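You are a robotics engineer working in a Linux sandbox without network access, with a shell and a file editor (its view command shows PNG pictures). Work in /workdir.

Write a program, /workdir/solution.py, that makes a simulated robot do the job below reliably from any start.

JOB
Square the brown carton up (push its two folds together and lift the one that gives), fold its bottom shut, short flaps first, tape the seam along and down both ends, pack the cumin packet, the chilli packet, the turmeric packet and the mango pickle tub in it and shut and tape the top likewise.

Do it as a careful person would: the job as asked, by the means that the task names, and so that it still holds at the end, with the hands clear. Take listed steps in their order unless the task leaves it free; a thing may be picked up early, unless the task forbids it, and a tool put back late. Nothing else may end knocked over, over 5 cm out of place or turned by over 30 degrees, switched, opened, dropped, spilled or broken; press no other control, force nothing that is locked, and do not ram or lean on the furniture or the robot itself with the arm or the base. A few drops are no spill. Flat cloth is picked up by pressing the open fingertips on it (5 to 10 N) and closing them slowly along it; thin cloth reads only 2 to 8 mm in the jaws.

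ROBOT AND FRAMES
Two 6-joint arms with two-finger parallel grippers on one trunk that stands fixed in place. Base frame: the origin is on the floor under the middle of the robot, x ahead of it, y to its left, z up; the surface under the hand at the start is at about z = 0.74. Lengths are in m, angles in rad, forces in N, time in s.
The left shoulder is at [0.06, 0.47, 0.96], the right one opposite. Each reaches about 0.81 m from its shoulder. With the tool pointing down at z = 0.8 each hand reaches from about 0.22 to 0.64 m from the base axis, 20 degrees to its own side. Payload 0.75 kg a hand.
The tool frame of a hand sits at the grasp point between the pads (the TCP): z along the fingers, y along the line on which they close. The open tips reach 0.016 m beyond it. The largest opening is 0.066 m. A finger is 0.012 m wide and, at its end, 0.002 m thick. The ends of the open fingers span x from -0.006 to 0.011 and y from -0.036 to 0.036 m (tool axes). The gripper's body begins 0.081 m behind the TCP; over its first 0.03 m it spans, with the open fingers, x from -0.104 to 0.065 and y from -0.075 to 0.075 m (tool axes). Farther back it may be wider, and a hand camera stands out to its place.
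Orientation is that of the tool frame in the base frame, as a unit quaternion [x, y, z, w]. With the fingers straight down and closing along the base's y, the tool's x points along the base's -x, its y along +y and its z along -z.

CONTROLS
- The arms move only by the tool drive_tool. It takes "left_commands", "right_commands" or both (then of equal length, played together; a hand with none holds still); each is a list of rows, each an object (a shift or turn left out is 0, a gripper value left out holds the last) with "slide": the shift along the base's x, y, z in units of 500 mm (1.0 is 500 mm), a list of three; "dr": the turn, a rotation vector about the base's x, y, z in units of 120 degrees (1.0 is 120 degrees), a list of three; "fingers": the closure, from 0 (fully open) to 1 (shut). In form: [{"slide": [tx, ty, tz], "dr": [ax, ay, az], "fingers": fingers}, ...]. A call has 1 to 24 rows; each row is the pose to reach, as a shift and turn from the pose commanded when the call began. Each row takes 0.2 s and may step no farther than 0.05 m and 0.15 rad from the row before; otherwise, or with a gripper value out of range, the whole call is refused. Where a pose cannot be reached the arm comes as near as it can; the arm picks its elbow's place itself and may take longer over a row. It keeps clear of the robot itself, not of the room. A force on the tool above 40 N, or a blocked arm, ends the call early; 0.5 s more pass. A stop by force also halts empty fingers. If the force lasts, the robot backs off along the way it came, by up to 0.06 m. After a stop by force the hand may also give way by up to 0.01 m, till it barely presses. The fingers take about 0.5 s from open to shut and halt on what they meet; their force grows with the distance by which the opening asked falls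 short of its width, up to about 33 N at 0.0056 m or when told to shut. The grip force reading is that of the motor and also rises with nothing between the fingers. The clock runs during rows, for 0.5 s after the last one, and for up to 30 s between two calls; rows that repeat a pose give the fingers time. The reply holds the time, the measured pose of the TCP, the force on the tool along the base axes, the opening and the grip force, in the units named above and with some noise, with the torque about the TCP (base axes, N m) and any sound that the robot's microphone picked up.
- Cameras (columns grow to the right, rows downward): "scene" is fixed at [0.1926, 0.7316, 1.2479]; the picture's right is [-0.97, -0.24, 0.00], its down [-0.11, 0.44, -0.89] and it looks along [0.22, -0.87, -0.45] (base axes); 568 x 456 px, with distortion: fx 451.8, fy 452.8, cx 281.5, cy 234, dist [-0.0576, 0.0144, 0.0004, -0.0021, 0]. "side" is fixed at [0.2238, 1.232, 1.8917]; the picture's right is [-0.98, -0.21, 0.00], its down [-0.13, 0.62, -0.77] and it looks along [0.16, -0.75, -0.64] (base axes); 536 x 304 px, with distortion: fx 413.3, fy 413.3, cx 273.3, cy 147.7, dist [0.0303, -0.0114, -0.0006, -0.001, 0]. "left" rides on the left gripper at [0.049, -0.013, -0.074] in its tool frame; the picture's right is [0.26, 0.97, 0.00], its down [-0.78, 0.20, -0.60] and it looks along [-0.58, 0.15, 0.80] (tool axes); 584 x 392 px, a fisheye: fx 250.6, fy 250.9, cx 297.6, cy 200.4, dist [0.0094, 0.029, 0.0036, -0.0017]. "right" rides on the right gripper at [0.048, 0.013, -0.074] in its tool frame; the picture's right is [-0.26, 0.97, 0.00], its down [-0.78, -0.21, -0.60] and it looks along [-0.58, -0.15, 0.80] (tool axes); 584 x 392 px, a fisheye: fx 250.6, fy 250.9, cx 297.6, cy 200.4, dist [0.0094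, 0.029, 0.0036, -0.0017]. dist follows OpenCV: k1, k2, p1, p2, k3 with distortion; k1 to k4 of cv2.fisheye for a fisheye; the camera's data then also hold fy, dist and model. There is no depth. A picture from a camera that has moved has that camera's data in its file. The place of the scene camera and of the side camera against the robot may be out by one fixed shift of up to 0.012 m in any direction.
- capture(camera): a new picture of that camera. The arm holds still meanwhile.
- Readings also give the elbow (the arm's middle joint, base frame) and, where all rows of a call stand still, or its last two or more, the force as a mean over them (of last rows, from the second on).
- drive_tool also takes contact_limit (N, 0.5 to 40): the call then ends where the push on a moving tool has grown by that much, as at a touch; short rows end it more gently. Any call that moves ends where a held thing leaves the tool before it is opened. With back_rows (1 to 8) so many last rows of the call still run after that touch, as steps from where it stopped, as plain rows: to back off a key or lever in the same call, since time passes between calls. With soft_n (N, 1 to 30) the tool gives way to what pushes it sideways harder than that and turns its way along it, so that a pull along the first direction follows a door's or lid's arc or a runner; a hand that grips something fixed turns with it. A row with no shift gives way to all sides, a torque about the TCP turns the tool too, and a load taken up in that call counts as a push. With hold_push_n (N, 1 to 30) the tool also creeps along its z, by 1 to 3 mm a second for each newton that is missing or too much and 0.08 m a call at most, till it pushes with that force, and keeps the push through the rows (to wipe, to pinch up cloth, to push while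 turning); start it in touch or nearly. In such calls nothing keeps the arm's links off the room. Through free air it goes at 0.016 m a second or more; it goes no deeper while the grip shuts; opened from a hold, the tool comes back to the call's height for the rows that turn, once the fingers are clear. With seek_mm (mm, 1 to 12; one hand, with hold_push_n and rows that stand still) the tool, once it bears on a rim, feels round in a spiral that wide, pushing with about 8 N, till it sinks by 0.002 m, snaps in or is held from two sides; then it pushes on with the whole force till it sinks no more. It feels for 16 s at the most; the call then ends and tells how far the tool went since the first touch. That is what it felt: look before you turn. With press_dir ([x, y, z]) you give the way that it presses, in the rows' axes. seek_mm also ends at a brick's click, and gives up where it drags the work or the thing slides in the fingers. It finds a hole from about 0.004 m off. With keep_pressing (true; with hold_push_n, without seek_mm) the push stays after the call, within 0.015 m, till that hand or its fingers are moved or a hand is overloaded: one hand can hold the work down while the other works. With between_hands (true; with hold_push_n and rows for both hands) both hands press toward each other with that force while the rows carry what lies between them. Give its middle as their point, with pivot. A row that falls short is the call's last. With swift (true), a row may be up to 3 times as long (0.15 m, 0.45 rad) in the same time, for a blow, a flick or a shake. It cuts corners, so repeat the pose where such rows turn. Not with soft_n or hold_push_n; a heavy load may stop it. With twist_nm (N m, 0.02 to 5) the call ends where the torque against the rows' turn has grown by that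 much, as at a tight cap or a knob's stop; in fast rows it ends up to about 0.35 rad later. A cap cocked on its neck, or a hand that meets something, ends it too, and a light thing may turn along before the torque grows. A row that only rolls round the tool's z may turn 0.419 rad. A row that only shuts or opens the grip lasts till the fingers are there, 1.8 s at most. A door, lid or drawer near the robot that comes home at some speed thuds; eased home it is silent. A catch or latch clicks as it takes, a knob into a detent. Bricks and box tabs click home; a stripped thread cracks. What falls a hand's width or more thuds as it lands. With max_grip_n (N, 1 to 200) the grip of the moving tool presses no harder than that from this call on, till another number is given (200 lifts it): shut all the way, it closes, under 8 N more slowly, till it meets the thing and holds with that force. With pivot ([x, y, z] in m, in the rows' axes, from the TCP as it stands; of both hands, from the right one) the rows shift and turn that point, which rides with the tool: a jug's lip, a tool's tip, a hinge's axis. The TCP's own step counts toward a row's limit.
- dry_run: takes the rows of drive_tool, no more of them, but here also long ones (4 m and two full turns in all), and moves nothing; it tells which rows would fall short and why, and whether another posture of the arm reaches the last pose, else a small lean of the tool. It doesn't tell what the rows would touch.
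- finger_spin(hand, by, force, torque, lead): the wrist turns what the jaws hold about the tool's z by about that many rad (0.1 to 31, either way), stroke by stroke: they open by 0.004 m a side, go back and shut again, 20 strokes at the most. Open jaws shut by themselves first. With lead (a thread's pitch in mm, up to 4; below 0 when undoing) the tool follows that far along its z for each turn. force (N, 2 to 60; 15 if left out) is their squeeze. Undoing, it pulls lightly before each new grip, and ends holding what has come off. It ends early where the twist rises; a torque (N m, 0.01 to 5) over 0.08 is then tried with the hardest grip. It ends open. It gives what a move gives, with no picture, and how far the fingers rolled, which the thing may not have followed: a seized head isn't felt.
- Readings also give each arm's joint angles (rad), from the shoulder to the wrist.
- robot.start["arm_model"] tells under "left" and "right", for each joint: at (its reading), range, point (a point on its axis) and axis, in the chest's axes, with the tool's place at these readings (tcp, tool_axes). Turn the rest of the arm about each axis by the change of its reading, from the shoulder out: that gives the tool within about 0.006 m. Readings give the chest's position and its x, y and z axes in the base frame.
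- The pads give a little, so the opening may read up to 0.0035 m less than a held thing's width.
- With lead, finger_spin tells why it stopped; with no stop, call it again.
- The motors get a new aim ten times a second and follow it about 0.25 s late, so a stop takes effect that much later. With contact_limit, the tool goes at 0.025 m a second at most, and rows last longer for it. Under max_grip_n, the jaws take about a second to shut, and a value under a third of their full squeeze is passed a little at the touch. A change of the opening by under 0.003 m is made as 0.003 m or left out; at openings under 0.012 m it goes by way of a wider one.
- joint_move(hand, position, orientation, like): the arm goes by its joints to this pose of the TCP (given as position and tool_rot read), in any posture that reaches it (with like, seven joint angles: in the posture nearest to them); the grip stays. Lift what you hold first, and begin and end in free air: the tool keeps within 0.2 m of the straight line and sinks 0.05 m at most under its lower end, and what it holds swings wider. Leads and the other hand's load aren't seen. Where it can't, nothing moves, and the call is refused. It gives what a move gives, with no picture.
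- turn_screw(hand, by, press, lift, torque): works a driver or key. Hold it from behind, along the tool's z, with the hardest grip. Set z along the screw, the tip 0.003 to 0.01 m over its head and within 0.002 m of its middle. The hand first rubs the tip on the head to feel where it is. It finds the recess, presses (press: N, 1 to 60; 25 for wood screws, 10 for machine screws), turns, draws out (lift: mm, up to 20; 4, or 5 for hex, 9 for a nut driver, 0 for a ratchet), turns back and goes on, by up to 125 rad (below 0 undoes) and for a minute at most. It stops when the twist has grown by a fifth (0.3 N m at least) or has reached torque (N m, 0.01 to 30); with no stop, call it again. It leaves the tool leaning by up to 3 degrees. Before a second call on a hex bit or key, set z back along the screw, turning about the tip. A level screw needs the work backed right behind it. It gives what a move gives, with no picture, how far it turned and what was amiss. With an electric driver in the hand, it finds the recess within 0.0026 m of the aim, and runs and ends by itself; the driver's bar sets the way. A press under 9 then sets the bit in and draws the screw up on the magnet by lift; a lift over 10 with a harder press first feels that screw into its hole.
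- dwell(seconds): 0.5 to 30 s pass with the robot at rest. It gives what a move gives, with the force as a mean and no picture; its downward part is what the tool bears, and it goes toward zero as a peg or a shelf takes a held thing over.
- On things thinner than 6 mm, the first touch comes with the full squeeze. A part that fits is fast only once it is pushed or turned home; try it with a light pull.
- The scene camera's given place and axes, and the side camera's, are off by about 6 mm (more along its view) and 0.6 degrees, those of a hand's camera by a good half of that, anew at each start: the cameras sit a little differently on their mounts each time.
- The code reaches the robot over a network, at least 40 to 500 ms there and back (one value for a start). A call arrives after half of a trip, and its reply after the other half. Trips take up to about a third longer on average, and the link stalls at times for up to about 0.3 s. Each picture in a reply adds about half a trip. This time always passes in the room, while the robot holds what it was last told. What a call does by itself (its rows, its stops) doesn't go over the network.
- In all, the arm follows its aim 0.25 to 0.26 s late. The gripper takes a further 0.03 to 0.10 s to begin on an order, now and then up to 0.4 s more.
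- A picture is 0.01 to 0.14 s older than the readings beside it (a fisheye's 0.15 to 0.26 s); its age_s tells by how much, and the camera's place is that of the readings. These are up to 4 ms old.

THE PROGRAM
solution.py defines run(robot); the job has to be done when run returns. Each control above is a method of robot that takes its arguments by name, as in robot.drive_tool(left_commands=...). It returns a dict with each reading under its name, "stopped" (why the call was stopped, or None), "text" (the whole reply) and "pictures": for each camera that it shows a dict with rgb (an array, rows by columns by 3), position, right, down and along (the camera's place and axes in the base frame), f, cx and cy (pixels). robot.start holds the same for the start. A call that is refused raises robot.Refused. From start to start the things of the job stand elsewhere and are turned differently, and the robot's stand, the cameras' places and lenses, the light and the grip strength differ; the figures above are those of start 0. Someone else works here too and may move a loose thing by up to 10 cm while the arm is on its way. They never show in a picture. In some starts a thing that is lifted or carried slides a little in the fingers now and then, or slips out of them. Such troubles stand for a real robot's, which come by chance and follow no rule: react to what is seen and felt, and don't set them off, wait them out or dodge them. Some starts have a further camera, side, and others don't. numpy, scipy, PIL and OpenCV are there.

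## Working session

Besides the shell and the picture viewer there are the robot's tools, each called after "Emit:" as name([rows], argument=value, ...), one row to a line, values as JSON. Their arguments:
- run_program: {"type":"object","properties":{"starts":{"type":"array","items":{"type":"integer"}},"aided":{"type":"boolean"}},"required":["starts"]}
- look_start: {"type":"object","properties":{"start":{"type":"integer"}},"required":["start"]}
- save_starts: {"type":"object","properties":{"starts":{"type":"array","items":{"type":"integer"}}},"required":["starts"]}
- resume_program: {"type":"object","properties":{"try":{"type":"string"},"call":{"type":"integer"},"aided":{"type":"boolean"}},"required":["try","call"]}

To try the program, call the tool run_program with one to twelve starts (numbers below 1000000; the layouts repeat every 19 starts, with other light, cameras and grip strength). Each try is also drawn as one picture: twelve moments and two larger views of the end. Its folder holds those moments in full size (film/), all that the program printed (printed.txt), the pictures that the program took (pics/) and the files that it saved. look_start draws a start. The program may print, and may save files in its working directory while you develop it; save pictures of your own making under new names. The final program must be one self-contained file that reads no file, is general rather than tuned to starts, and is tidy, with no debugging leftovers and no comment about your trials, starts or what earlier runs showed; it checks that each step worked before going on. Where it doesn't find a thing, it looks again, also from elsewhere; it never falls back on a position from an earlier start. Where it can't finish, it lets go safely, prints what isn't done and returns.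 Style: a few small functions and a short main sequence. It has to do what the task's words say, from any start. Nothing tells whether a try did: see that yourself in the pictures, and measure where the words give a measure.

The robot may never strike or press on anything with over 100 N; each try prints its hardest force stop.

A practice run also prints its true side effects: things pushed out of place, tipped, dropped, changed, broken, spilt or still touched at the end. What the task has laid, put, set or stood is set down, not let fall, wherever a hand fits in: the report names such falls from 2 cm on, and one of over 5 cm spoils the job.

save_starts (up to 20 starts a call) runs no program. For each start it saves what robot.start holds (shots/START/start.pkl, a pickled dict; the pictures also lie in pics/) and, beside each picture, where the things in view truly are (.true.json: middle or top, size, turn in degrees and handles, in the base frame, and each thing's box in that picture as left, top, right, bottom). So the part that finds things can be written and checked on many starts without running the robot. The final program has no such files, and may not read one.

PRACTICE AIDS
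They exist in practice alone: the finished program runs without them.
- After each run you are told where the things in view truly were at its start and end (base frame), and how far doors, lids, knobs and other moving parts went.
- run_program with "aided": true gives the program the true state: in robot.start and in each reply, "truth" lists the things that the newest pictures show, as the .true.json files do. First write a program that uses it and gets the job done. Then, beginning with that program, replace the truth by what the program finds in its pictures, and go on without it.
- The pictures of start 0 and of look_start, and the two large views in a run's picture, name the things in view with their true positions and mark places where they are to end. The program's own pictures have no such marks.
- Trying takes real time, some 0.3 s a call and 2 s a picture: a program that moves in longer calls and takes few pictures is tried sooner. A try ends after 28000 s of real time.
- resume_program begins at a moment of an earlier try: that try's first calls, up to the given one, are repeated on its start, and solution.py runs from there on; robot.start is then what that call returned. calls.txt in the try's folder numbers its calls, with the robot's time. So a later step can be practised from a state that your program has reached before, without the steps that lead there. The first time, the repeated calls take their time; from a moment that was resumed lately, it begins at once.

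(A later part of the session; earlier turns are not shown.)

View /workdir/tmp/a.png

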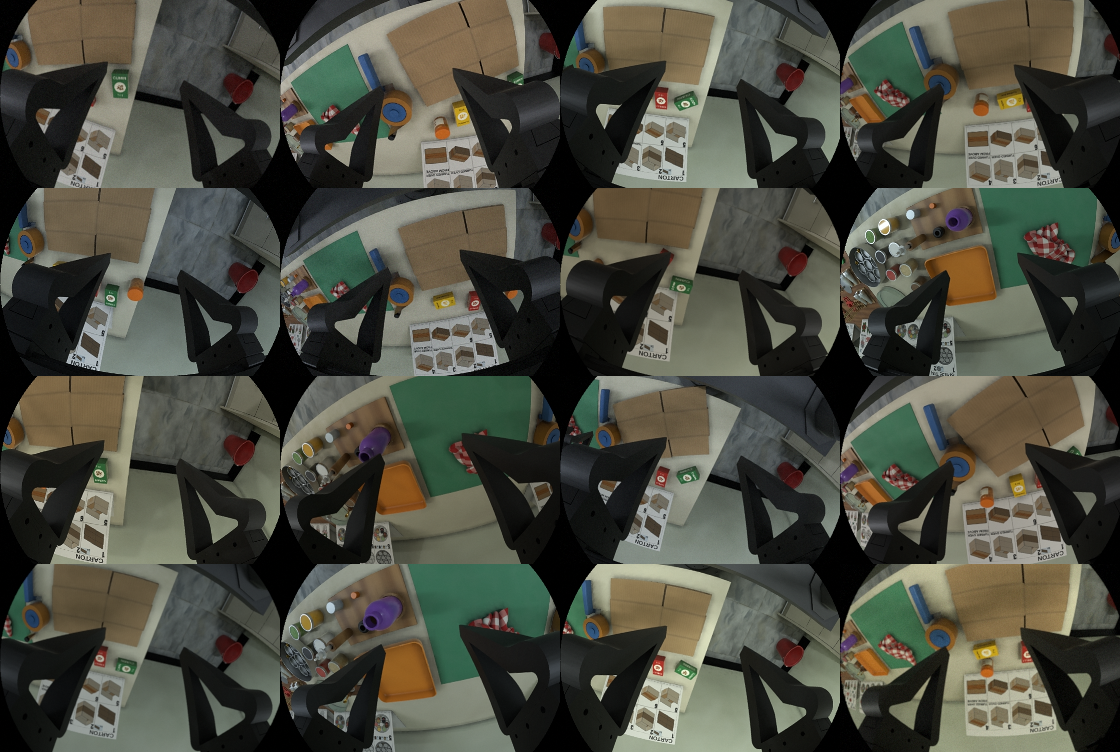

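```bash
cd /workdir; ls; ls src dev; cat mk.sh; cat l.sh; cat src/10_motion.py
```

```text
__pycache__
dev
l.sh
mk.sh
pics
runs
shots
solution.py
src
start0
tmp
v.sh
dev:
aid.py
base0.py
cal.py
cal2.py
cal3.py
cam.py
dbg.py
e1.py
e10.py
e11.py
e12.py
e13.py
e14.py
e15.py
e16.py
e17.py
e18.py
e19.py
e2.py
e20.py
e21.py
e22.py
e23.py
e24.py
e25.py
e26.py
e27.py
e28.py
e29.py
e3.py
e4.py
e5.py
e6.py
e7.py
e8.py
e9.py
fake.py
fit_sag.py
geo.py
h.py
h2.py
kin.py
kp.py
mont.py
off.py
reach.py
rig.py
s1.py
s2.py
s3.py
s4.py
s5.py
s6.py

src:
10_motion.py
20_camera.py
30_carton.py
50_closing.py
60_taping.py
#!/bin/bash
# mk.sh [-r RUN CALL] files...
cd /workdir; RES=""
if [ "$1" = "-r" ]; then RES=$(python3 - "$2" "$3" <<'PY'
import sys,pickle,base64,glob
n=int(sys.argv[2]); L=pickle.load(open(f'runs/{sys.argv[1]}/log.pkl','rb'))
e=[e for e in L if e['n']<=n and 'state' in e][-1]
print(f"RESUME = ({n}, {base64.b64encode(pickle.dumps((e['state'],e['memo'],e['TRUTH'])))!r})")
PY
); shift 3; fi
{ cat src/[0-8]*.py dev/dbg.py dev/aid.py "$@"; echo "$RES"; } > solution.py; python3 -m py_compile solution.py; date
#!/bin/bash
# l.sh [run] [n] : compact log
cd /workdir; date; for r in $(ls -d runs/${1:-$(ls runs | tail -1 | cut -c1-3)}*); do echo $r; cat $r/note.txt 2>/dev/null; [ "${2:-40}" != 0 ] && tail -n ${2:-40} $r/say.txt | sed -E 's/([LR]) \[[^]]*\]/\1/g; s/; the commanded pose is now the measured one//' | cut -c1-220; done; true
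from itertools import product

import cv2
import numpy as np
from scipy.linalg import block_diag
from scipy.optimize import least_squares
from scipy.spatial import cKDTree
from scipy.spatial.transform import Rotation

HANDS = ('left', 'right')
TABLE = 0.74
X, Y, Z = np.eye(3)


class Failed(Exception):
    """A step that could not be done."""


# ---------------------------------------------------------------- geometry

def unit(v):
    v = np.asarray(v, float)
    return v / np.linalg.norm(v, axis=-1, keepdims=True)


def turn(axis, degrees):
    return Rotation.from_rotvec(np.radians(degrees) * np.asarray(axis, float)).as_matrix()


def rotmat(v):
    return Rotation.from_rotvec(v).as_matrix()


def rotvec(R):
    return Rotation.from_matrix(R).as_rotvec()


def frame(z, y):
    """Tool axes with the fingers along z, closing along y."""
    z = unit(z)
    y = unit(y - z * np.dot(y, z))
    return np.column_stack([np.cross(y, z), y, z])


def wrap(angle):
    return (angle + np.pi) % (2 * np.pi) - np.pi


# ---------------------------------------------------------------- arm model

SIDE = {'left': -1.0, 'right': 1.0}
UPPER, UPPER_BEND, FOREARM, HAND = 0.30585, 0.19595, 0.3, 0.1997
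JOINT_LOW = np.array([-3.05, -1.81, 0.22, -3.05, -1.83, -3.05])
JOINT_HIGH = np.array([3.05, 1.22, 3.10, 3.05, 2.19, 3.05])
JOINT_STEP = np.array([0.08, 0.09, 0.1, 0.14, 0.13, 0.14])
JOINT_PLAY = np.array([0.0044, 0.012, 0.009, 0.003, 0.003, 0.005])
JOINT_SAG = np.array([0.0, 0.044, 0.023, 0.066, 0.054, 0.017])
JOINT_STIFFNESS = np.array([68.0, 220.0, 260.0, 120.0, 150.0, 40.0])

# The errors to be found: each camera's shift and turn on its mount, and for the hands the offsets of the joints.
BIAS = {'left': slice(0, 12), 'right': slice(12, 24), 'scene': slice(24, 30), 'side': slice(30, 36)}
BIAS_SPREAD = np.repeat([0.003, 0.005, 0.02, 0.045] * 2 + [0.009, 0.01] * 2, 3)


def shoulder(hand):
    return np.array([0.06, -0.47 * SIDE[hand], 0.96])


def about_z(a):
    c, s = np.cos(a), np.sin(a)
    return np.array([[c, -s, 0], [s, c, 0], [0, 0, 1.0]])


def about_y(a):
    c, s = np.cos(a), np.sin(a)
    return np.array([[c, 0, s], [0, 1.0, 0], [-s, 0, c]])


def chain(hand, q):
    """Tool pose, and the axis and a point of each joint."""
    s, base = SIDE[hand], shoulder(hand)
    waist = about_z(s * q[0])
    elbow = base + UPPER * (waist @ about_y(q[1] + UPPER_BEND))[:, 2]
    forearm = waist @ about_y(q[1] + q[2])
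    wrist = elbow + FOREARM * forearm[:, 2]
    rolled = forearm @ about_z(s * q[3])
    R = rolled @ about_y(q[4]) @ about_z(s * q[5])
    axes = np.array([s * Z, waist[:, 1], waist[:, 1], s * forearm[:, 2], rolled[:, 1], s * R[:, 2]])
    return wrist + HAND * R[:, 2], R, axes, np.array([base, base, elbow, wrist, wrist, wrist])


def joints_for(hand, p, R, like=None):
    """Joint angles for a tool pose (nearest to like), or None if it is too far."""
    s, w = SIDE[hand], p - HAND * R[:, 2] - shoulder(hand)
    heading, out = np.arctan2(w[1], w[0]), np.hypot(w[0], w[1])
    cosine = (w @ w - UPPER ** 2 - FOREARM ** 2) / (2 * UPPER * FOREARM)
    if abs(cosine) > 1:
        return None
    bend = np.arccos(cosine)
    lean = np.arctan2(out, w[2]) - np.arctan2(FOREARM * np.sin(bend), UPPER + FOREARM * cosine)
    M = (about_z(heading) @ about_y(lean + bend)).T @ R
    roll, spin = np.arctan2(M[1, 2], M[0, 2]), np.arctan2(M[2, 1], -M[2, 0])
    pitch = np.arccos(np.clip(M[2, 2], -1, 1))
    arm = [s * heading, lean - UPPER_BEND, bend + UPPER_BEND]
    q = np.array(arm + [s * roll, pitch, s * spin])
    like = np.array(arm + [0, 0.3, 0]) if like is None else like
    return min((q, other_wrist(q)), key=lambda q: np.abs(q - like).sum())


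def in_reach(hand, p, R):
    """The pose, drawn level toward the shoulder as far as the arm needs."""
    w = p - HAND * R[:, 2] - shoulder(hand)
    return p - unit(w * [1, 1, 0]) * max(0, np.hypot(*w[:2]) - np.sqrt(0.585 ** 2 - w[2] ** 2)), R


def other_wrist(q):
    return np.array([*q[:3], wrap(q[3] + np.pi), -q[4], wrap(q[5] + np.pi)])


def joint_margin(q):
    return -1.0 if q is None else np.minimum(q - JOINT_LOW, JOINT_HIGH - q).min()


def straightened(hand, a, b, count):
    """Postures from a to b in which the wrist's joints turn evenly and the tool keeps to a straight line."""
    path = np.linspace(a, b, count + 1)[1:]
    for q, wanted in zip(path, np.linspace(chain(hand, a)[0], chain(hand, b)[0], count + 1)[1:]):
        for _ in range(6):
            p, _, axes, points = chain(hand, q)
            J = np.cross(axes[:3], p - points[:3])
            q[:3] += np.linalg.solve(J @ J.T + 0.002 * np.eye(3), J @ (wanted - p))
            q[:] = np.clip(q, JOINT_LOW + [0, 0, 0.2, 0, 0, 0], JOINT_HIGH)
    return path


def sag(hand, q):
    """How far the joints give under the hand's weight."""
    _, R, axes, points = chain(hand, q)
    weight_at = points[3] + 0.1 * R[:, 2] - 0.012 * R[:, 0]
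    return JOINT_SAG * np.einsum('ij,ij->i', np.cross(weight_at - points, -Z), axes)


def give(hand, q, push, at):
    """How far the joints give when a point of the tool pushes with this force."""
    p, R, axes, points = chain(hand, q)
    return np.einsum('ij,ij->i', np.cross(p + R @ at - points, push), axes) / JOINT_STIFFNESS


class Arm:
    """Turns wanted tool poses into commands that allow for the joints' play and sag."""

    def __init__(self, hand, reply):
        self.hand, self.offset = hand, np.zeros(6)
        self.read(reply)
        self.play = np.zeros(6)
        self.shift, self.twist = np.zeros(3), np.eye(3)
        self.carry()
        self.rest()

    def carry(self, weight=0.0, centre=0 * Z, tip=0 * Z):
        """Notes the weight in the hand, where it acts and with which point it pushes (tool axes)."""
        self.weight, self.centre, self.tip = weight, centre, tip

    def droop(self, q):
        return sag(self.hand, q) - give(self.hand, q, self.weight * Z, self.centre)

    def read(self, reply):
        get = lambda key: np.array(reply[f'{self.hand}_{key}'], float)
        self.joints = np.delete(get('joint angles'), 2)
        self.p, self.R = chain(self.hand, self.joints + self.offset)[:2]
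        self.force, self.opening = get('force'), float(get('opening'))

    def correct(self, offset):
        """Takes new errors of the joints' readings; the arm stays where it is."""
        self.q, self.offset = self.q + offset - self.offset, offset
        self.p, self.R = chain(self.hand, self.joints + offset)[:2]
        self.aim = (*self.pose_at(self.q)[:2], self.aim[2])

    def rest(self):
        """Takes the pose that is read as the wanted one."""
        self.aim, self.q = (self.p, self.R, np.zeros(3)), self.joints + self.offset
        self.sent = chain(self.hand, self.joints - self.droop(self.q))[:2]

    def solve(self, p, R, like):
        q = joints_for(self.hand, p + self.shift, self.twist @ R, like)
        if q is None:
            raise Failed(f'the {self.hand} hand cannot reach {np.round(p, 3)}')
        return q

    def rows_to(self, p, R):
        """How many rows the joints need for a short step."""
        return int(np.clip(np.ceil((np.abs(self.solve(p, R, self.q) - self.q) / JOINT_STEP).max() / 1.5), 1, 8))

    def command(self, p, R, push):
        self.aim, q = (p, R, push), self.solve(p, R, self.q)
        self.play = np.clip(self.play + 5 * (q - self.q), -JOINT_PLAY, JOINT_PLAY)
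        self.q = q
        return chain(self.hand, q - self.offset + self.play - self.droop(q) + give(self.hand, q, push, self.tip))[:2]

    def posture(self, p, R, bend):
        """Joint angles for a pose, the wrist bent to the side that bend's sign gives."""
        q = self.solve(p, R, self.q)
        return other_wrist(q) if q[4] * bend < 0 else q

    def pose_at(self, q):
        p, R = chain(self.hand, q)[:2]
        return p - self.shift, self.twist.T @ R, np.zeros(3)

    def learn(self):
        """Takes what a move through free air fell short into the next commands."""
        self.shift = np.clip(self.shift + self.aim[0] - self.p, -0.03, 0.03)
        self.twist = rotmat(np.clip(rotvec(self.aim[1] @ self.R.T @ self.twist), -0.12, 0.12))
        q = joints_for(self.hand, self.aim[0] + self.shift, self.twist @ self.aim[1], self.q)
        self.q = self.q if q is None else q

    def error(self):
        return np.linalg.norm(self.aim[0] - self.p)


class Rig:
    """Both arms and the cameras."""

    def __init__(self, robot):
        self.robot, self.reply, self.heard = robot, robot.start, ''
        self.arm = {hand: Arm(hand, robot.start) for hand in HANDS}
        self.bias, self.certainty = np.zeros(len(BIAS_SPREAD)), np.diag(BIAS_SPREAD ** -2.0)

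    def calibrate(self, bias, certainty):
        self.bias, self.certainty = bias, certainty
        for hand, arm in self.arm.items():
            arm.correct(bias[BIAS[hand]][6:])

    def take(self, reply):
        self.reply = reply
        for arm in self.arm.values():
            arm.read(reply)

    def send(self, poses, fingers, options):
        rows = {}
        for hand, path in poses.items():
            p0, R0 = self.arm[hand].sent
            rows[f'{hand}_commands'] = [dict(slide=((p - p0) / 0.5).tolist(), dr=(rotvec(R @ R0.T) / np.radians(120)).tolist())
                                        for p, R in path]
            if hand in fingers:
                closures = np.atleast_1d(fingers[hand])
                for row, closure in zip(rows[f'{hand}_commands'], np.linspace(closures[0], closures[-1], len(path))):
                    row['fingers'] = float(closure)
        self.take(self.robot.drive_tool(**rows, **options))
        self.heard += self.reply['text'].partition('heard:')[2].split('\n')[0]
        for hand, path in poses.items():
            self.arm[hand].sent = path[-1]

    def follow(self, paths, fingers={}, free=True, **options):
        """Plays equally long lists of close poses; returns why it was stopped, or None."""
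        poses = {hand: [] for hand in paths}
        for k in range(len(next(iter(paths.values())))):
            count = max(self.arm[hand].rows_to(*path[k][:2]) for hand, path in paths.items())
            for hand, path in paths.items():
                poses[hand] += [self.arm[hand].command(*pose) for pose in between(self.arm[hand].aim, path[k], count)]
        poses = subdivide(poses, {hand: self.arm[hand].sent for hand in poses})
        for k in range(0, len(next(iter(poses.values()))), 24):
            self.send({hand: path[k:k + 24] for hand, path in poses.items()}, fingers, options)
            if self.reply['stopped'] or 'out of reach' in self.reply['text']:
                for hand in poses:
                    self.arm[hand].rest()
                return self.reply['stopped'] or 'out of reach'
        for hand in paths if free is True else free or ():
            self.arm[hand].learn()

    def move(self, left=None, right=None, fingers={}, step=0.035, spin=0.11, **options):
        """Straight moves through poses (position, axes[, push]); None keeps the last; two hands go in step."""
        ways = {hand: way for hand, way in zip(HANDS, (left, right)) if way}
        last = {hand: self.arm[hand].aim for hand in ways}
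        paths = {hand: [] for hand in ways}
        for k in range(max(map(len, ways.values()))):
            goal = {hand: [old if new is None else np.asarray(new, float)
                           for old, new in zip(last[hand], (*way[min(k, len(way) - 1)], np.zeros(3)))]
                    for hand, way in ways.items()}
            count = max(steps_between(last[hand], goal[hand], step, spin) for hand in ways)
            for hand in ways:
                paths[hand] += between(last[hand], goal[hand], count)
            last = goal
        return self.follow(paths, fingers, **options)

    def travel(self, left=None, right=None, fingers={}, **options):
        """Like move, but the wrist's joints turn evenly: for changes of posture in free air."""
        ways = {hand: way for hand, way in zip(HANDS, (left, right)) if way}
        last = {hand: self.arm[hand].q for hand in ways}
        paths = {hand: [] for hand in ways}
        for k in range(max(map(len, ways.values()))):
            goal = {hand: self.arm[hand].posture(*way[min(k, len(way) - 1)][:2], last[hand][4]) for hand, way in ways.items()}
            count = max(1, *(int(np.ceil((np.abs(goal[hand] - last[hand]) / JOINT_STEP).max())) for hand in ways))
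            for hand in ways:
                paths[hand] += [self.arm[hand].pose_at(q) for q in straightened(hand, last[hand], goal[hand], count)]
            last = goal
        return self.follow(paths, fingers, **options)

    def flip_wrist(self, hand, p, R, bend):
        """Goes by the joints to a pose with the wrist bent to the given side."""
        arm = self.arm[hand]
        arm.q = arm.posture(p, R, bend)
        arm.sent = arm.command(p, R, np.zeros(3))
        self.take(self.robot.joint_move(hand=hand, position=arm.sent[0].tolist(), like=np.insert(arm.q - arm.offset, 2, 0).tolist(),
                                        orientation=Rotation.from_matrix(arm.sent[1]).as_quat().tolist()))

    def go(self, hand, *way, fingers=None, **options):
        return self.move(**{hand: way or [(None, None)]}, fingers={} if fingers is None else {hand: fingers}, **options)

    def look(self, camera):
        picture = self.robot.capture(camera=camera)['pictures'][camera]
        return Camera(picture, camera, self.arm[camera].joints if camera in HANDS else None, self.bias)


def steps_between(a, b, step, spin):
    far = max(np.linalg.norm(b[0] - a[0]) / step, np.linalg.norm(rotvec(b[1] @ a[1].T)) / spin,
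              *(np.linalg.norm(new - old) / 5 for old, new in zip(a[2:], b[2:])))
    return max(1, int(np.ceil(far - 1e-6)))


def between(a, b, count):
    v = rotvec(b[1] @ a[1].T)
    return [(a[0] + (b[0] - a[0]) * t, rotmat(v * t) @ a[1], *(old + (new - old) * t for old, new in zip(a[2:], b[2:])))
            for t in np.arange(1, count + 1) / count]


def subdivide(paths, last):
    """Splits the rows that are longer than the controller takes."""
    out = {hand: [] for hand in paths}
    for k in range(len(next(iter(paths.values())))):
        count = max(steps_between(last[hand], path[k], 0.049, 0.147) for hand, path in paths.items())
        for hand, path in paths.items():
            out[hand] += between(last[hand], path[k], count)
        last = {hand: path[k] for hand, path in paths.items()}
    return out



def leaning(toward, degrees):
    """Tool axes with the fingers pointing down and so many degrees toward a level direction, the hand camera behind."""
    side = np.cross(Z, toward)
    return turn(side, -degrees) @ frame(-Z, side)


def tip_at(point, R):
    """The pose with the middle of the fingertips at a point."""
    return np.asarray(point) - R @ [0.0025, 0, 0.016], R


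def touching(point, R, normal, opening=0.0):
    """The pose in which the fingertips just touch a plane at a point."""
    return tip_at(point + normal * (np.abs(normal @ R[:, :2]) @ [0.0075, opening / 2 + 0.003]), R)


def both(pose, *steps):
    """The ways of the two hands through pose(hand, *step)."""
    return [[pose(hand, *step) for step in steps] for hand in HANDS]


def park(rig, *hands):
    rig.travel(**{hand: [([0.30, -SIDE[hand] * 0.30, 1.04], leaning(X, 0))] for hand in hands}, fingers={hand: 0 for hand in hands})
```

```bash
cd /workdir; cat src/20_camera.py src/30_carton.py
```

```text
# ---------------------------------------------------------------- pictures

class Camera:
    """A picture with the place, axes and lens of the camera that took it."""

    def __init__(self, picture, name='scene', joints=None, bias=BIAS_SPREAD * 0):
        self.rgb, self.name, self.joints = picture['rgb'], name, joints
        axes = Rotation.from_matrix(np.column_stack([picture[k] for k in ('right', 'down', 'along')])).as_matrix()
        p, R = self.carrier(0)
        self.mount = R.T @ (picture['position'] - p), R.T @ axes
        self.p, self.R = self.pose(bias)
        self.f = np.array([picture['f'], picture.get('fy', picture['f'])])
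        self.centre = np.array([picture['cx'], picture['cy']])
        self.k, self.fisheye = np.array(picture.get('dist', np.zeros(5)), float), picture.get('model') == 'fisheye'
        smooth = cv2.GaussianBlur(self.rgb.astype(np.float32), (0, 0), 0.7)
        self.light = smooth.max(2)
        self.tint = -np.diff(np.log(smooth + 4), axis=2)

    def carrier(self, offset):
        return (np.zeros(3), np.eye(3)) if self.joints is None else chain(self.name, self.joints + offset)[:2]

    def pose(self, bias):
        own = bias[BIAS[self.name]]
        p, R = self.carrier(own[6:])
        return p + R @ (self.mount[0] + own[:3]), R @ rotmat(own[3:6]) @ self.mount[1]

    def slack(self, bias):
        """How the camera shifts and turns with each of the errors."""
        (p, R), result = self.pose(bias), np.zeros((6, len(bias)))
        for k in range(len(bias))[BIAS[self.name]]:
            q, Q = self.pose(bias + 1e-5 * np.eye(len(bias))[k])
            result[:, k] = np.append(q - p, rotvec(Q @ R.T)) / 1e-5
        return result

    def pixels(self, local):
        """Where points, given in the camera's axes, show."""
        k = self.k
        if self.fisheye:
            r = np.hypot(local[..., 0], local[..., 1]) + 1e-12
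            angle = np.arctan2(r, local[..., 2])
            xy = local[..., :2] * (angle * np.polyval([*k[3::-1], 1], np.minimum(angle ** 2, 3)) / r)[..., None]
        else:
            x, y = np.moveaxis(local[..., :2] / np.maximum(local[..., 2:], 1e-3), -1, 0)
            r2 = np.minimum(x * x + y * y, 2)
            scale = np.polyval([k[4], k[1], k[0], 1], r2)
            xy = np.stack([x * scale + 2 * k[2] * x * y + k[3] * (r2 + 2 * x * x),
                           y * scale + 2 * k[3] * x * y + k[2] * (r2 + 2 * y * y)], -1)
        return xy * self.f + self.centre

    def project(self, points):
        return self.pixels((np.asarray(points, float) - self.p) @ self.R)

    def sample(self, image, pixels):
        """Values of an image at a list or grid of pixels, zero beyond its border."""
        grid = np.atleast_3d(np.asarray(pixels, np.float32).T).T.reshape(-1, np.shape(pixels)[-2], 2)
        values = cv2.remap(np.asarray(image, np.float32), grid[..., 0], grid[..., 1], cv2.INTER_LINEAR)
        return values.reshape(np.shape(pixels)[:-1] + np.shape(image)[2:])

    def rays(self, pixels):
        flat = (np.reshape(pixels, (-1, 2)) - self.centre) / self.f
        if self.fisheye:
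            angle = r = np.hypot(*flat.T) + 1e-12
            for _ in range(8):
                angle = r / np.polyval([*self.k[3::-1], 1], angle ** 2)
            local = np.column_stack([flat * (np.sin(angle) / r)[:, None], np.cos(angle)])
        else:
            local = np.column_stack([cv2.undistortPoints(flat[:, None], np.eye(3), self.k)[:, 0], np.ones(len(flat))])
        return (unit(local) @ self.R.T).reshape(*np.shape(pixels)[:-1], 3)

    def on_plane(self, pixels, z):
        rays = self.rays(pixels)
        return self.p + rays * ((z - self.p[2]) / rays[..., 2])[..., None]


class Outline:
    """The border of the pixels of one tint in a picture."""

    def __init__(self, camera, likeness):
        self.camera, self.likeness = camera, likeness
        inside = (likeness > 0).astype(np.uint8)
        rows, columns = np.nonzero(inside > cv2.erode(inside, np.ones((3, 3), np.uint8)))
        soft = cv2.GaussianBlur(np.clip(likeness, -1, 1), (0, 0), 1.2)
        slope = np.column_stack([cv2.Sobel(soft, cv2.CV_32F, *d)[rows, columns] / 8 for d in ((1, 0), (0, 1))])
        steep = np.linalg.norm(slope, axis=1)
        keep = steep > 0.1
        self.normals = -slope[keep] / steep[keep, None]
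        beyond = np.clip(soft[rows, columns][keep] / steep[keep], -1.5, 1.5)
        self.points = np.column_stack([columns, rows])[keep] + self.normals * beyond[:, None]

    def match(self, pixels, normals, gate):
        """For each pixel the nearest border point that faces the same way, and whether it lies within the gate."""
        if not len(self.points):
            return pixels, np.zeros(len(pixels), bool)
        far, index = cKDTree(np.hstack([self.points, self.normals * gate * 2])).query(np.hstack([pixels, normals * gate * 2]))
        return self.points[index], far < gate


# ---------------------------------------------------------------- fitting shapes made of blocks

WOBBLE = np.repeat([0.0012, 0.004], 3)


def block(centre, axes, size):
    """A block as a 3 x 4 array: its half edges and its centre."""
    return np.column_stack([np.asarray(axes) * np.asarray(size) / 2, centre])


def placed(blocks, p, R):
    return R @ blocks + np.outer(p, [0, 0, 0, 1])


def struck(blocks, origin, points):
    """Whether the rays from origin through the points meet a block."""
    inverse = np.linalg.inv(blocks[:, :, :3])
    start = np.einsum('bij,bj->bi', inverse, origin - blocks[:, :, 3])[:, None]
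    way = (points - origin) @ inverse.transpose(0, 2, 1) + 1e-12
    near, far = (-np.sign(way) - start) / way, (np.sign(way) - start) / way
    return (np.maximum(near.max(2), 0) < far.min(2)).any(0)


def silhouette(blocks, origin):
    """Points of the blocks' outline as seen from origin: block, place on it, and outward direction."""
    index, spots, along = [], [], []
    for b, axis, one, other in product(range(len(blocks)), range(3), (-1, 1), (-1, 1)):
        count = int(np.linalg.norm(blocks[b, :, axis]) / 0.003)
        spots += [[*np.roll([t, one, other], axis), 1] for t in (np.arange(count) * 2 + 1) / max(count, 1) - 1]
        index, along = index + [b] * count, along + [blocks[b, :, axis]] * count
    index, spots = np.array(index), np.array(spots)
    points = np.einsum('nij,nj->ni', blocks[index], spots)
    side = unit(np.cross(points - origin, along))
    free = [sum(struck(blocks, origin, points + side * s * d) for d in (0.0004, 0.004)) == 0 for s in (1, -1)]
    keep = free[0] != free[1]
    return index[keep], spots[keep], (side * np.where(free[0], 1, -1)[:, None])[keep]


def misfit(outline, blocks, changes, gate):
    """How far the blocks' outline lies from the picture's, and how that changes with the shape and the camera."""
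    camera = outline.camera
    index, spots, side = silhouette(blocks, camera.p)
    points = np.einsum('nij,nj->ni', blocks[index], spots)
    pixels = camera.project(points)
    slope = (camera.project(points[:, None] + 1e-4 * np.eye(3)) - pixels[:, None]) / 1e-4
    along = np.einsum('ni,nij->nj', np.cross(side, points - camera.p), slope)
    normals = unit(along[:, ::-1] * [1, -1])
    normals *= np.sign(np.einsum('ni,nij,nj->n', side, slope, normals))[:, None]
    found, near = outline.match(pixels, normals, gate)
    pull = np.einsum('nij,nj->ni', slope, normals)
    by_shape = np.einsum('ni,knij,nj->nk', pull, changes[:, index], spots)
    by_camera = -np.hstack([pull, np.cross(points - camera.p, pull)])
    return ((found - pixels) * normals).sum(1)[near], by_shape[near], by_camera[near], near.mean()


def fit(rig, shape, guess, spread, outlines, gates=(24, 16, 11, 8, 6, 4, 3, 3), learn=False):
    """Fits shape(values) and the cameras' errors to outlines; gives the values and the share of the outline found."""
    guess, spread = np.asarray(guess, float), np.asarray(spread, float)
    n, m = len(guess), len(guess) + len(rig.bias)
    start = np.concatenate([guess, rig.bias, np.zeros(6 * len(outlines))])
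    prior = block_diag(np.diag(spread ** -2), rig.certainty, *[np.diag(WOBBLE ** -2)] * len(outlines))
    x, slacks = start.copy(), [outline.camera.slack(rig.bias) for outline in outlines]
    for gate in gates:
        blocks = shape(x[:n])
        changes = np.array([(shape(x[:n] + step) - blocks) / step.sum() for step in np.diag(spread / 100)])
        rows, gaps, shares = [], [], []
        for k, outline in enumerate(outlines):
            (p, R), wobble = outline.camera.pose(x[n:m]), x[m:].reshape(-1, 6)[k]
            outline.camera.p, outline.camera.R = p + wobble[:3], rotmat(wobble[3:]) @ R
            gap, by_shape, by_camera, share = misfit(outline, blocks, changes, gate)
            rows.append(np.hstack([by_shape, by_camera @ slacks[k], np.kron(np.eye(len(outlines))[k], by_camera)]))
            gaps, shares = gaps + [gap], shares + [share]
        J, gap, step = np.vstack(rows), np.concatenate(gaps), x * 0
        for _ in range(4):
            weighted = J.T / (max(gate / 2, 2) ** 2 + 9 * (gap - J @ step) ** 2)
            certainty = weighted @ J + prior
            step = np.linalg.solve(certainty, weighted @ gap + prior @ (start - x))
        x += step
    if learn:
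        rig.calibrate(x[n:m], np.linalg.inv(np.linalg.inv(certainty)[n:m, n:m]))
    return x[:n], np.array(shares)


# ---------------------------------------------------------------- the carton's shape

LENGTH, WIDTH, HEIGHT, FLAP, CARD = 0.21, 0.15, 0.101, 0.076, 0.0035


def carton_blocks(corner=90.0, upper=(0, 0, 0, 0), lower=(0, 0, 0, 0)):
    """Walls and flaps about the carton's middle, the seam along x; flaps in the order -y, +x, +y, -x."""
    long, short = X * LENGTH, turn(Z, corner) @ X * WIDTH
    blocks = []
    for k, (edge, middle) in enumerate(((long, -short / 2), (short, long / 2), (-long, short / 2), (-short, -long / 2))):
        along, size = unit(edge), np.linalg.norm(edge)
        out = np.cross(along, Z)
        middle = middle + out * CARD / 2
        blocks.append(block(middle, np.column_stack([along, out, Z]), (size + CARD, CARD, HEIGHT)))
        for end, angle in ((Z, np.radians(upper[k])), (-Z, np.radians(lower[k]))):
            way = end * np.cos(angle) - out * np.sin(angle)
            hinge = middle + end * (HEIGHT / 2 - 0.004 * (k % 2))
            blocks.append(block(hinge + way * FLAP / 2, np.column_stack([along, np.cross(along, way), way]), (size - 0.005, CARD, FLAP)))
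    return np.array(blocks)


def lying_carton(p, yaw, corner=2.0):
    """The carton on its lower long wall, whose middle is at p."""
    R = turn(Z, yaw) @ np.column_stack([-Y, Z, -X])
    return placed(carton_blocks(corner), np.append(p[:2], TABLE + CARD) + R @ turn(Z, corner) @ X * WIDTH / 2, R)


class Carton:
    """The standing carton: its middle on the table, the heading of its seam and the bends of its upper flaps."""

    def __init__(self, middle, yaw, upright):
        self.middle, self.yaw, self.upright = np.append(middle[:2], 0), yaw, upright
        self.rim = TABLE + HEIGHT + (0.002 if upright else FLAP - 0.001)
        self.flaps = np.zeros(4)

    @property
    def axes(self):
        return turn(Z, self.yaw)

    def at(self, along=0.0, across=0.0, up=0.0):
        """A point, from the middle of the rim."""
        return self.middle + self.axes @ [along, across, self.rim + up]

    def flap(self, index, angle, radius, sideways=0.0):
        """A point on the outer face of an upper flap, and that face's normal."""
        out = turn(Z, self.yaw + 90 * (index - 1)) @ X
        side = np.cross(Z, out)
        bend = turn(side, -angle)
        hinge = self.at(up=-0.004 * (index % 2)) + out * ((LENGTH if index % 2 else WIDTH) + CARD) / 2
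        return hinge + bend @ (Z * radius + out * CARD / 2) + side * sideways, bend @ out

    def moved(self, middle, yaw):
        """Notes a move; the seam's heading is kept between -45 and 135 degrees."""
        halves = int((yaw + 45) // 180)
        self.middle, self.yaw, self.flaps = np.append(middle[:2], 0), yaw - 180 * halves, np.roll(self.flaps, 2 * halves)
```

```bash
cd /workdir; cat src/50_closing.py src/60_taping.py
```

```text
# ---------------------------------------------------------------- folding the flaps

def fold_short_flaps(rig, box):
    """With the seam across the table, bends both short flaps well past level, so that they stay nearly shut."""
    def pose(hand, angle, off=0.0, radius=0.05):
        s, inward = SIDE[hand], box.axes[:, 0] * SIDE[hand]
        point, normal = box.flap(2 + int(s), angle, radius, s * 0.02)
        R = turn(box.axes[:, 0], -12) @ turn(np.cross(Z, inward), -np.interp(angle, [0, 45, 125], [42, 36, 22])) @ frame(-Z, box.axes[:, 0])
        return *touching(point + normal * off, R, normal), -normal * 3 * (off == 0)

    rig.travel(*both(pose, (0, 0.04, 0.11)), fingers=dict(left=1, right=1))
    rig.move(*both(pose, (0, 0.018)))
    rig.move(*both(pose, *[(angle,) for angle in np.linspace(5, 130, 9)]), free=False, step=0.013)
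    rig.robot.dwell(seconds=8)
    rig.move(*both(pose, (105,), (85,), (68, 0.004), (60, 0.03), (60, 0.08)), free=False, step=0.02)
    box.flaps[[1, 3]] = 76


def fold_far_flap(rig, box, pincher):
    """One hand holds the short flaps level while the other bends the far long flap over them."""
    holder, inward = HANDS[pincher == 'left'], box.axes[:, 0] * SIDE[pincher]

    def hold(up):
        return tip_at(box.at(0, 0.028, up), leaning(-box.axes[:, 1], 4) @ turn(Z, 180))

    def pinch(angle, depth):
        point, normal = box.flap(0, angle, 0.058)
        return tip_at(point - normal * CARD / 2 - inward * (0.101 - depth), frame(inward, normal * SIDE[pincher]))

    rig.travel(**{holder: [hold(0.1)], pincher: [pinch(0, -0.07)]}, fingers=dict(left=0, right=0))
    rig.move(**{holder: [hold(0.045)], pincher: [pinch(0, -0.02)]})
    rig.go(holder, hold(-0.018), free=False, step=0.01)
    rig.go(pincher, pinch(0, 0.018), step=0.015)
    rig.go(pincher, fingers=1, free=False)
    rig.go(pincher, *[pinch(angle, 0.018) for angle in (15, 30, 45)], free=False, spin=0.09)
    rig.go(holder, hold(0.09), free=False)
    rig.go(pincher, *[pinch(angle, 0.018) for angle in (60, 78)], free=False, spin=0.09)
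    rig.robot.dwell(seconds=5)
    rig.go(pincher, *[pinch(angle, 0.018) for angle in (60, 45)], free=False)
    rig.go(pincher, fingers=0.7, free=False)
    rig.go(pincher, pinch(45, -0.05), free=False)
    rig.go(pincher, (rig.arm[pincher].p + Z * 0.1, None), free=False)
    box.flaps[:] = 42, 88, 0, 88


def swing(rig, box, flap, goal, by):
    """The left hand takes an upright long flap and slides the carton to the goal, turning it by so many degrees."""
    heading = box.yaw + 90 * (flap - 1)

    def pose(share, up):
        Q = turn(Z, heading + by * share)
        return box.at(up=up) + (goal - box.middle) * share + Q @ X * (WIDTH + CARD) / 2, Q @ leaning(-Y, 0)

    rig.travel([pose(0, 0.115)], fingers=dict(left=0.2))
    rig.go('left', pose(0, 0.055), step=0.015)
    rig.go('left', fingers=1, free=False)
    rig.go('left', *[pose(share, 0.057) for share in np.linspace(0.1, 1, 10)], free=False, step=0.015, spin=0.08)
    rig.go('left', fingers=0.3, free=False)
    rig.go('left', pose(1, 0.12))
    box.moved(goal, box.yaw + by)


def fold_long_flaps(rig, box):
    """With the seam pointing away, the right hand presses its long flap shut and so holds the carton against the left."""
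    def pose(hand, angle, off=0.0, push=0.0, radius=0.05):
        point, normal = box.flap(1 - int(SIDE[hand]), angle, radius)
        return *touching(point + normal * off, leaning(box.axes[:, 1] * SIDE[hand], 46), normal), -normal * push

    rig.travel([pose('left', 0, 0.04, 0, 0.11)], [pose('right', 20, 0.05, 0, 0.11)], fingers=dict(left=1, right=1))
    rig.move([pose('left', 0, 0.015, 0, 0.063)], [pose('right', 30, 0.015)])
    rig.go('right', *[pose('right', angle) for angle in (40, 55, 70, 85)], pose('right', 90, 0, 20), free=False, step=0.014)
    rig.move([pose('left', angle, 0, 4, 0.063 - angle / 7000) for angle in range(0, 91, 15)],
             [(None, None, box.axes @ [0, 4, -20])], free=False, step=0.012)
    rig.move(*both(pose, (90, 0, 10)), free=False)
    rig.robot.dwell(seconds=6)
    rig.move(*both(pose, (70,), (50, 0.008), (40, 0.06)), free=False, step=0.02)
    box.flaps[:] = 52, 88, 52, 88


def hold_seam(rig, box):
    """The left hand's open fingers press both long flaps down at the near end."""
    def pose(up):
        return touching(box.at(-0.08, 0, 0.002 + up), leaning(box.axes[:, 0], 25), Z, 0.066)

    rig.travel([pose(0.09)], fingers=dict(left=0))
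    rig.go('left', pose(0.06))
    rig.go('left', pose(0.008), (*pose(0), -Z * 18), free=False, step=0.012)
    box.flaps[:] = 90


def hold_edge(rig, box):
    """The left hand leaves the seam to the tape and holds the carton down by its left flap."""
    def pose(up):
        return touching(box.at(0, 0.06, 0.003 + up), box.axes @ turn(X, -40) @ leaning(X, 10), Z)

    p = rig.arm['left'].p + Z * 0.02
    rig.go('left', (p, None), free=False)
    rig.go('left', (p + box.axes @ [0, 0.08, 0.02], None), pose(0.03), fingers=1)
    rig.go('left', pose(0.005), (*pose(0), -Z * 14), step=0.01, free=False)


# ---------------------------------------------------------------- the tape gun

# In the gun's own axes as it lies: x from the handle to the nose, z up.
GRIP, ROLLER, NOSE, BALANCE = np.array([[-0.045, -0.017, -0.007], [0.141, -0.051, 0], [0.15, -0.051, -0.029], [0.03, -0.005, -0.005]])
HOLD = frame(turn(Y, -38) @ -Z, -Y)
ROLLER_RADIUS, GUN_WEIGHT = 0.0115, 4.2


def tipped(gun, angle, up=0.0, yaw=0.0):
    """The hand on the handle of the gun, which is raised on its nose by an angle."""
    p, G = gun
    rise = (turn(Y, angle) @ (GRIP - NOSE) - GRIP + NOSE)[2]
    return p + G @ GRIP + Z * (rise + up), turn(Z, yaw) @ G @ turn(Y, angle) @ HOLD


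def take_gun(rig, gun):
    """Raises the gun on its nose before it is lifted, so that it hangs from the fingers and doesn't turn in them."""
    rig.travel(None, [tipped(gun, 0, 0.2)], fingers=dict(right=0))
    rig.go('right', tipped(gun, 0, 0.04))
    rig.go('right', tipped(gun, 0), step=0.015)
    rig.go('right', fingers=1, free=False)
    rig.go('right', *[(*tipped(gun, angle), Z * 3) for angle in (10, 25, 40, 55)], free=False)
    rig.arm['right'].carry(GUN_WEIGHT, HOLD.T @ (BALANCE - GRIP), HOLD.T @ (ROLLER - GRIP))
    rig.go('right', tipped(gun, 60, 0.04, -10), tipped(gun, 75, 0.12, -50))


def put_gun(rig, gun):
    rig.go('right', tipped(gun, 75, 0.12, -50), tipped(gun, 60, 0.04, -10), tipped(gun, 50, 0.02))
    rig.go('right', tipped(gun, 45), free=False, step=0.01)
    rig.arm['right'].carry(GUN_WEIGHT / 2)
    rig.go('right', *[tipped(gun, angle) for angle in (30, 15, 5, 0)], free=False, step=0.015)
    rig.arm['right'].carry()
    rig.go('right', fingers=0, free=False)
    rig.go('right', tipped(gun, 0, 0.04), tipped(gun, 0, 0.15), free=False)


def roll_tape(rig, box):
    """Rolls the tape up the far wall, along the seam and down the near wall, and pulls it off."""
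    far, near = LENGTH / 2 + 0.006 + ROLLER_RADIUS, -LENGTH / 2 - 0.002 - ROLLER_RADIUS

    def pose(along, up, lean, forward=0.0, down=0.0, across=0.0):
        G = box.axes @ turn(Y, -lean) @ np.column_stack([-Z, X, -Y])
        return box.at(along, across, up + 0.003 + ROLLER_RADIUS) + G @ (GRIP - ROLLER), G @ HOLD, box.axes @ [forward, 0, -down]

    def roll(*way, **options):
        rig.go('right', *[pose(*step) for step in way], **{'free': False, **options})

    roll((far + 0.02, 0.01, 0, 0, 0, -0.12), (far + 0.025, -0.03, 0, 0, 0, -0.03), free=True)
    roll((far + 0.015, -0.068, 0), free=True)
    roll((far, -0.068, 0, -5), step=0.005)
    roll((far, -0.015, 0, -5), step=0.008)
    roll((far - 0.003, 0.003, 0, -1), (far - 0.018, 0.004, 0, -2), step=0.006)
    roll((far - 0.025, -0.002, 2, 0, 10), (far - 0.075, -0.002, 3, 0, 10), step=0.008)
    hold_edge(rig, box)
    roll((near + 0.11, -0.002, 10, 0, 10), (near + 0.06, -0.002, 25, 0, 8), (near + 0.025, 0, 52, 0, 6), step=0.01, spin=0.06)
    roll((near + 0.005, 0, 54, 0, 5), (near - 0.008, -0.006, 54, 0, 2), (near - 0.006, -0.018, 54), step=0.005)
    roll((near, -0.018, 54, 9), (near, -0.068, 54, 9), step=0.006)
    roll((near, -0.068, 42, 4), (near - 0.03, -0.06, 40), step=0.008, spin=0.05)
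    roll((near - 0.04, 0.05, 32), step=0.02)
    rig.go('left', (rig.arm['left'].p + box.axes @ [0, 0.02, 0.05], None), free=False)
    roll((near, 0.07, 20, 0, 0, -0.12), (0.06, 0.06, 0, 0, 0, -0.2))
```

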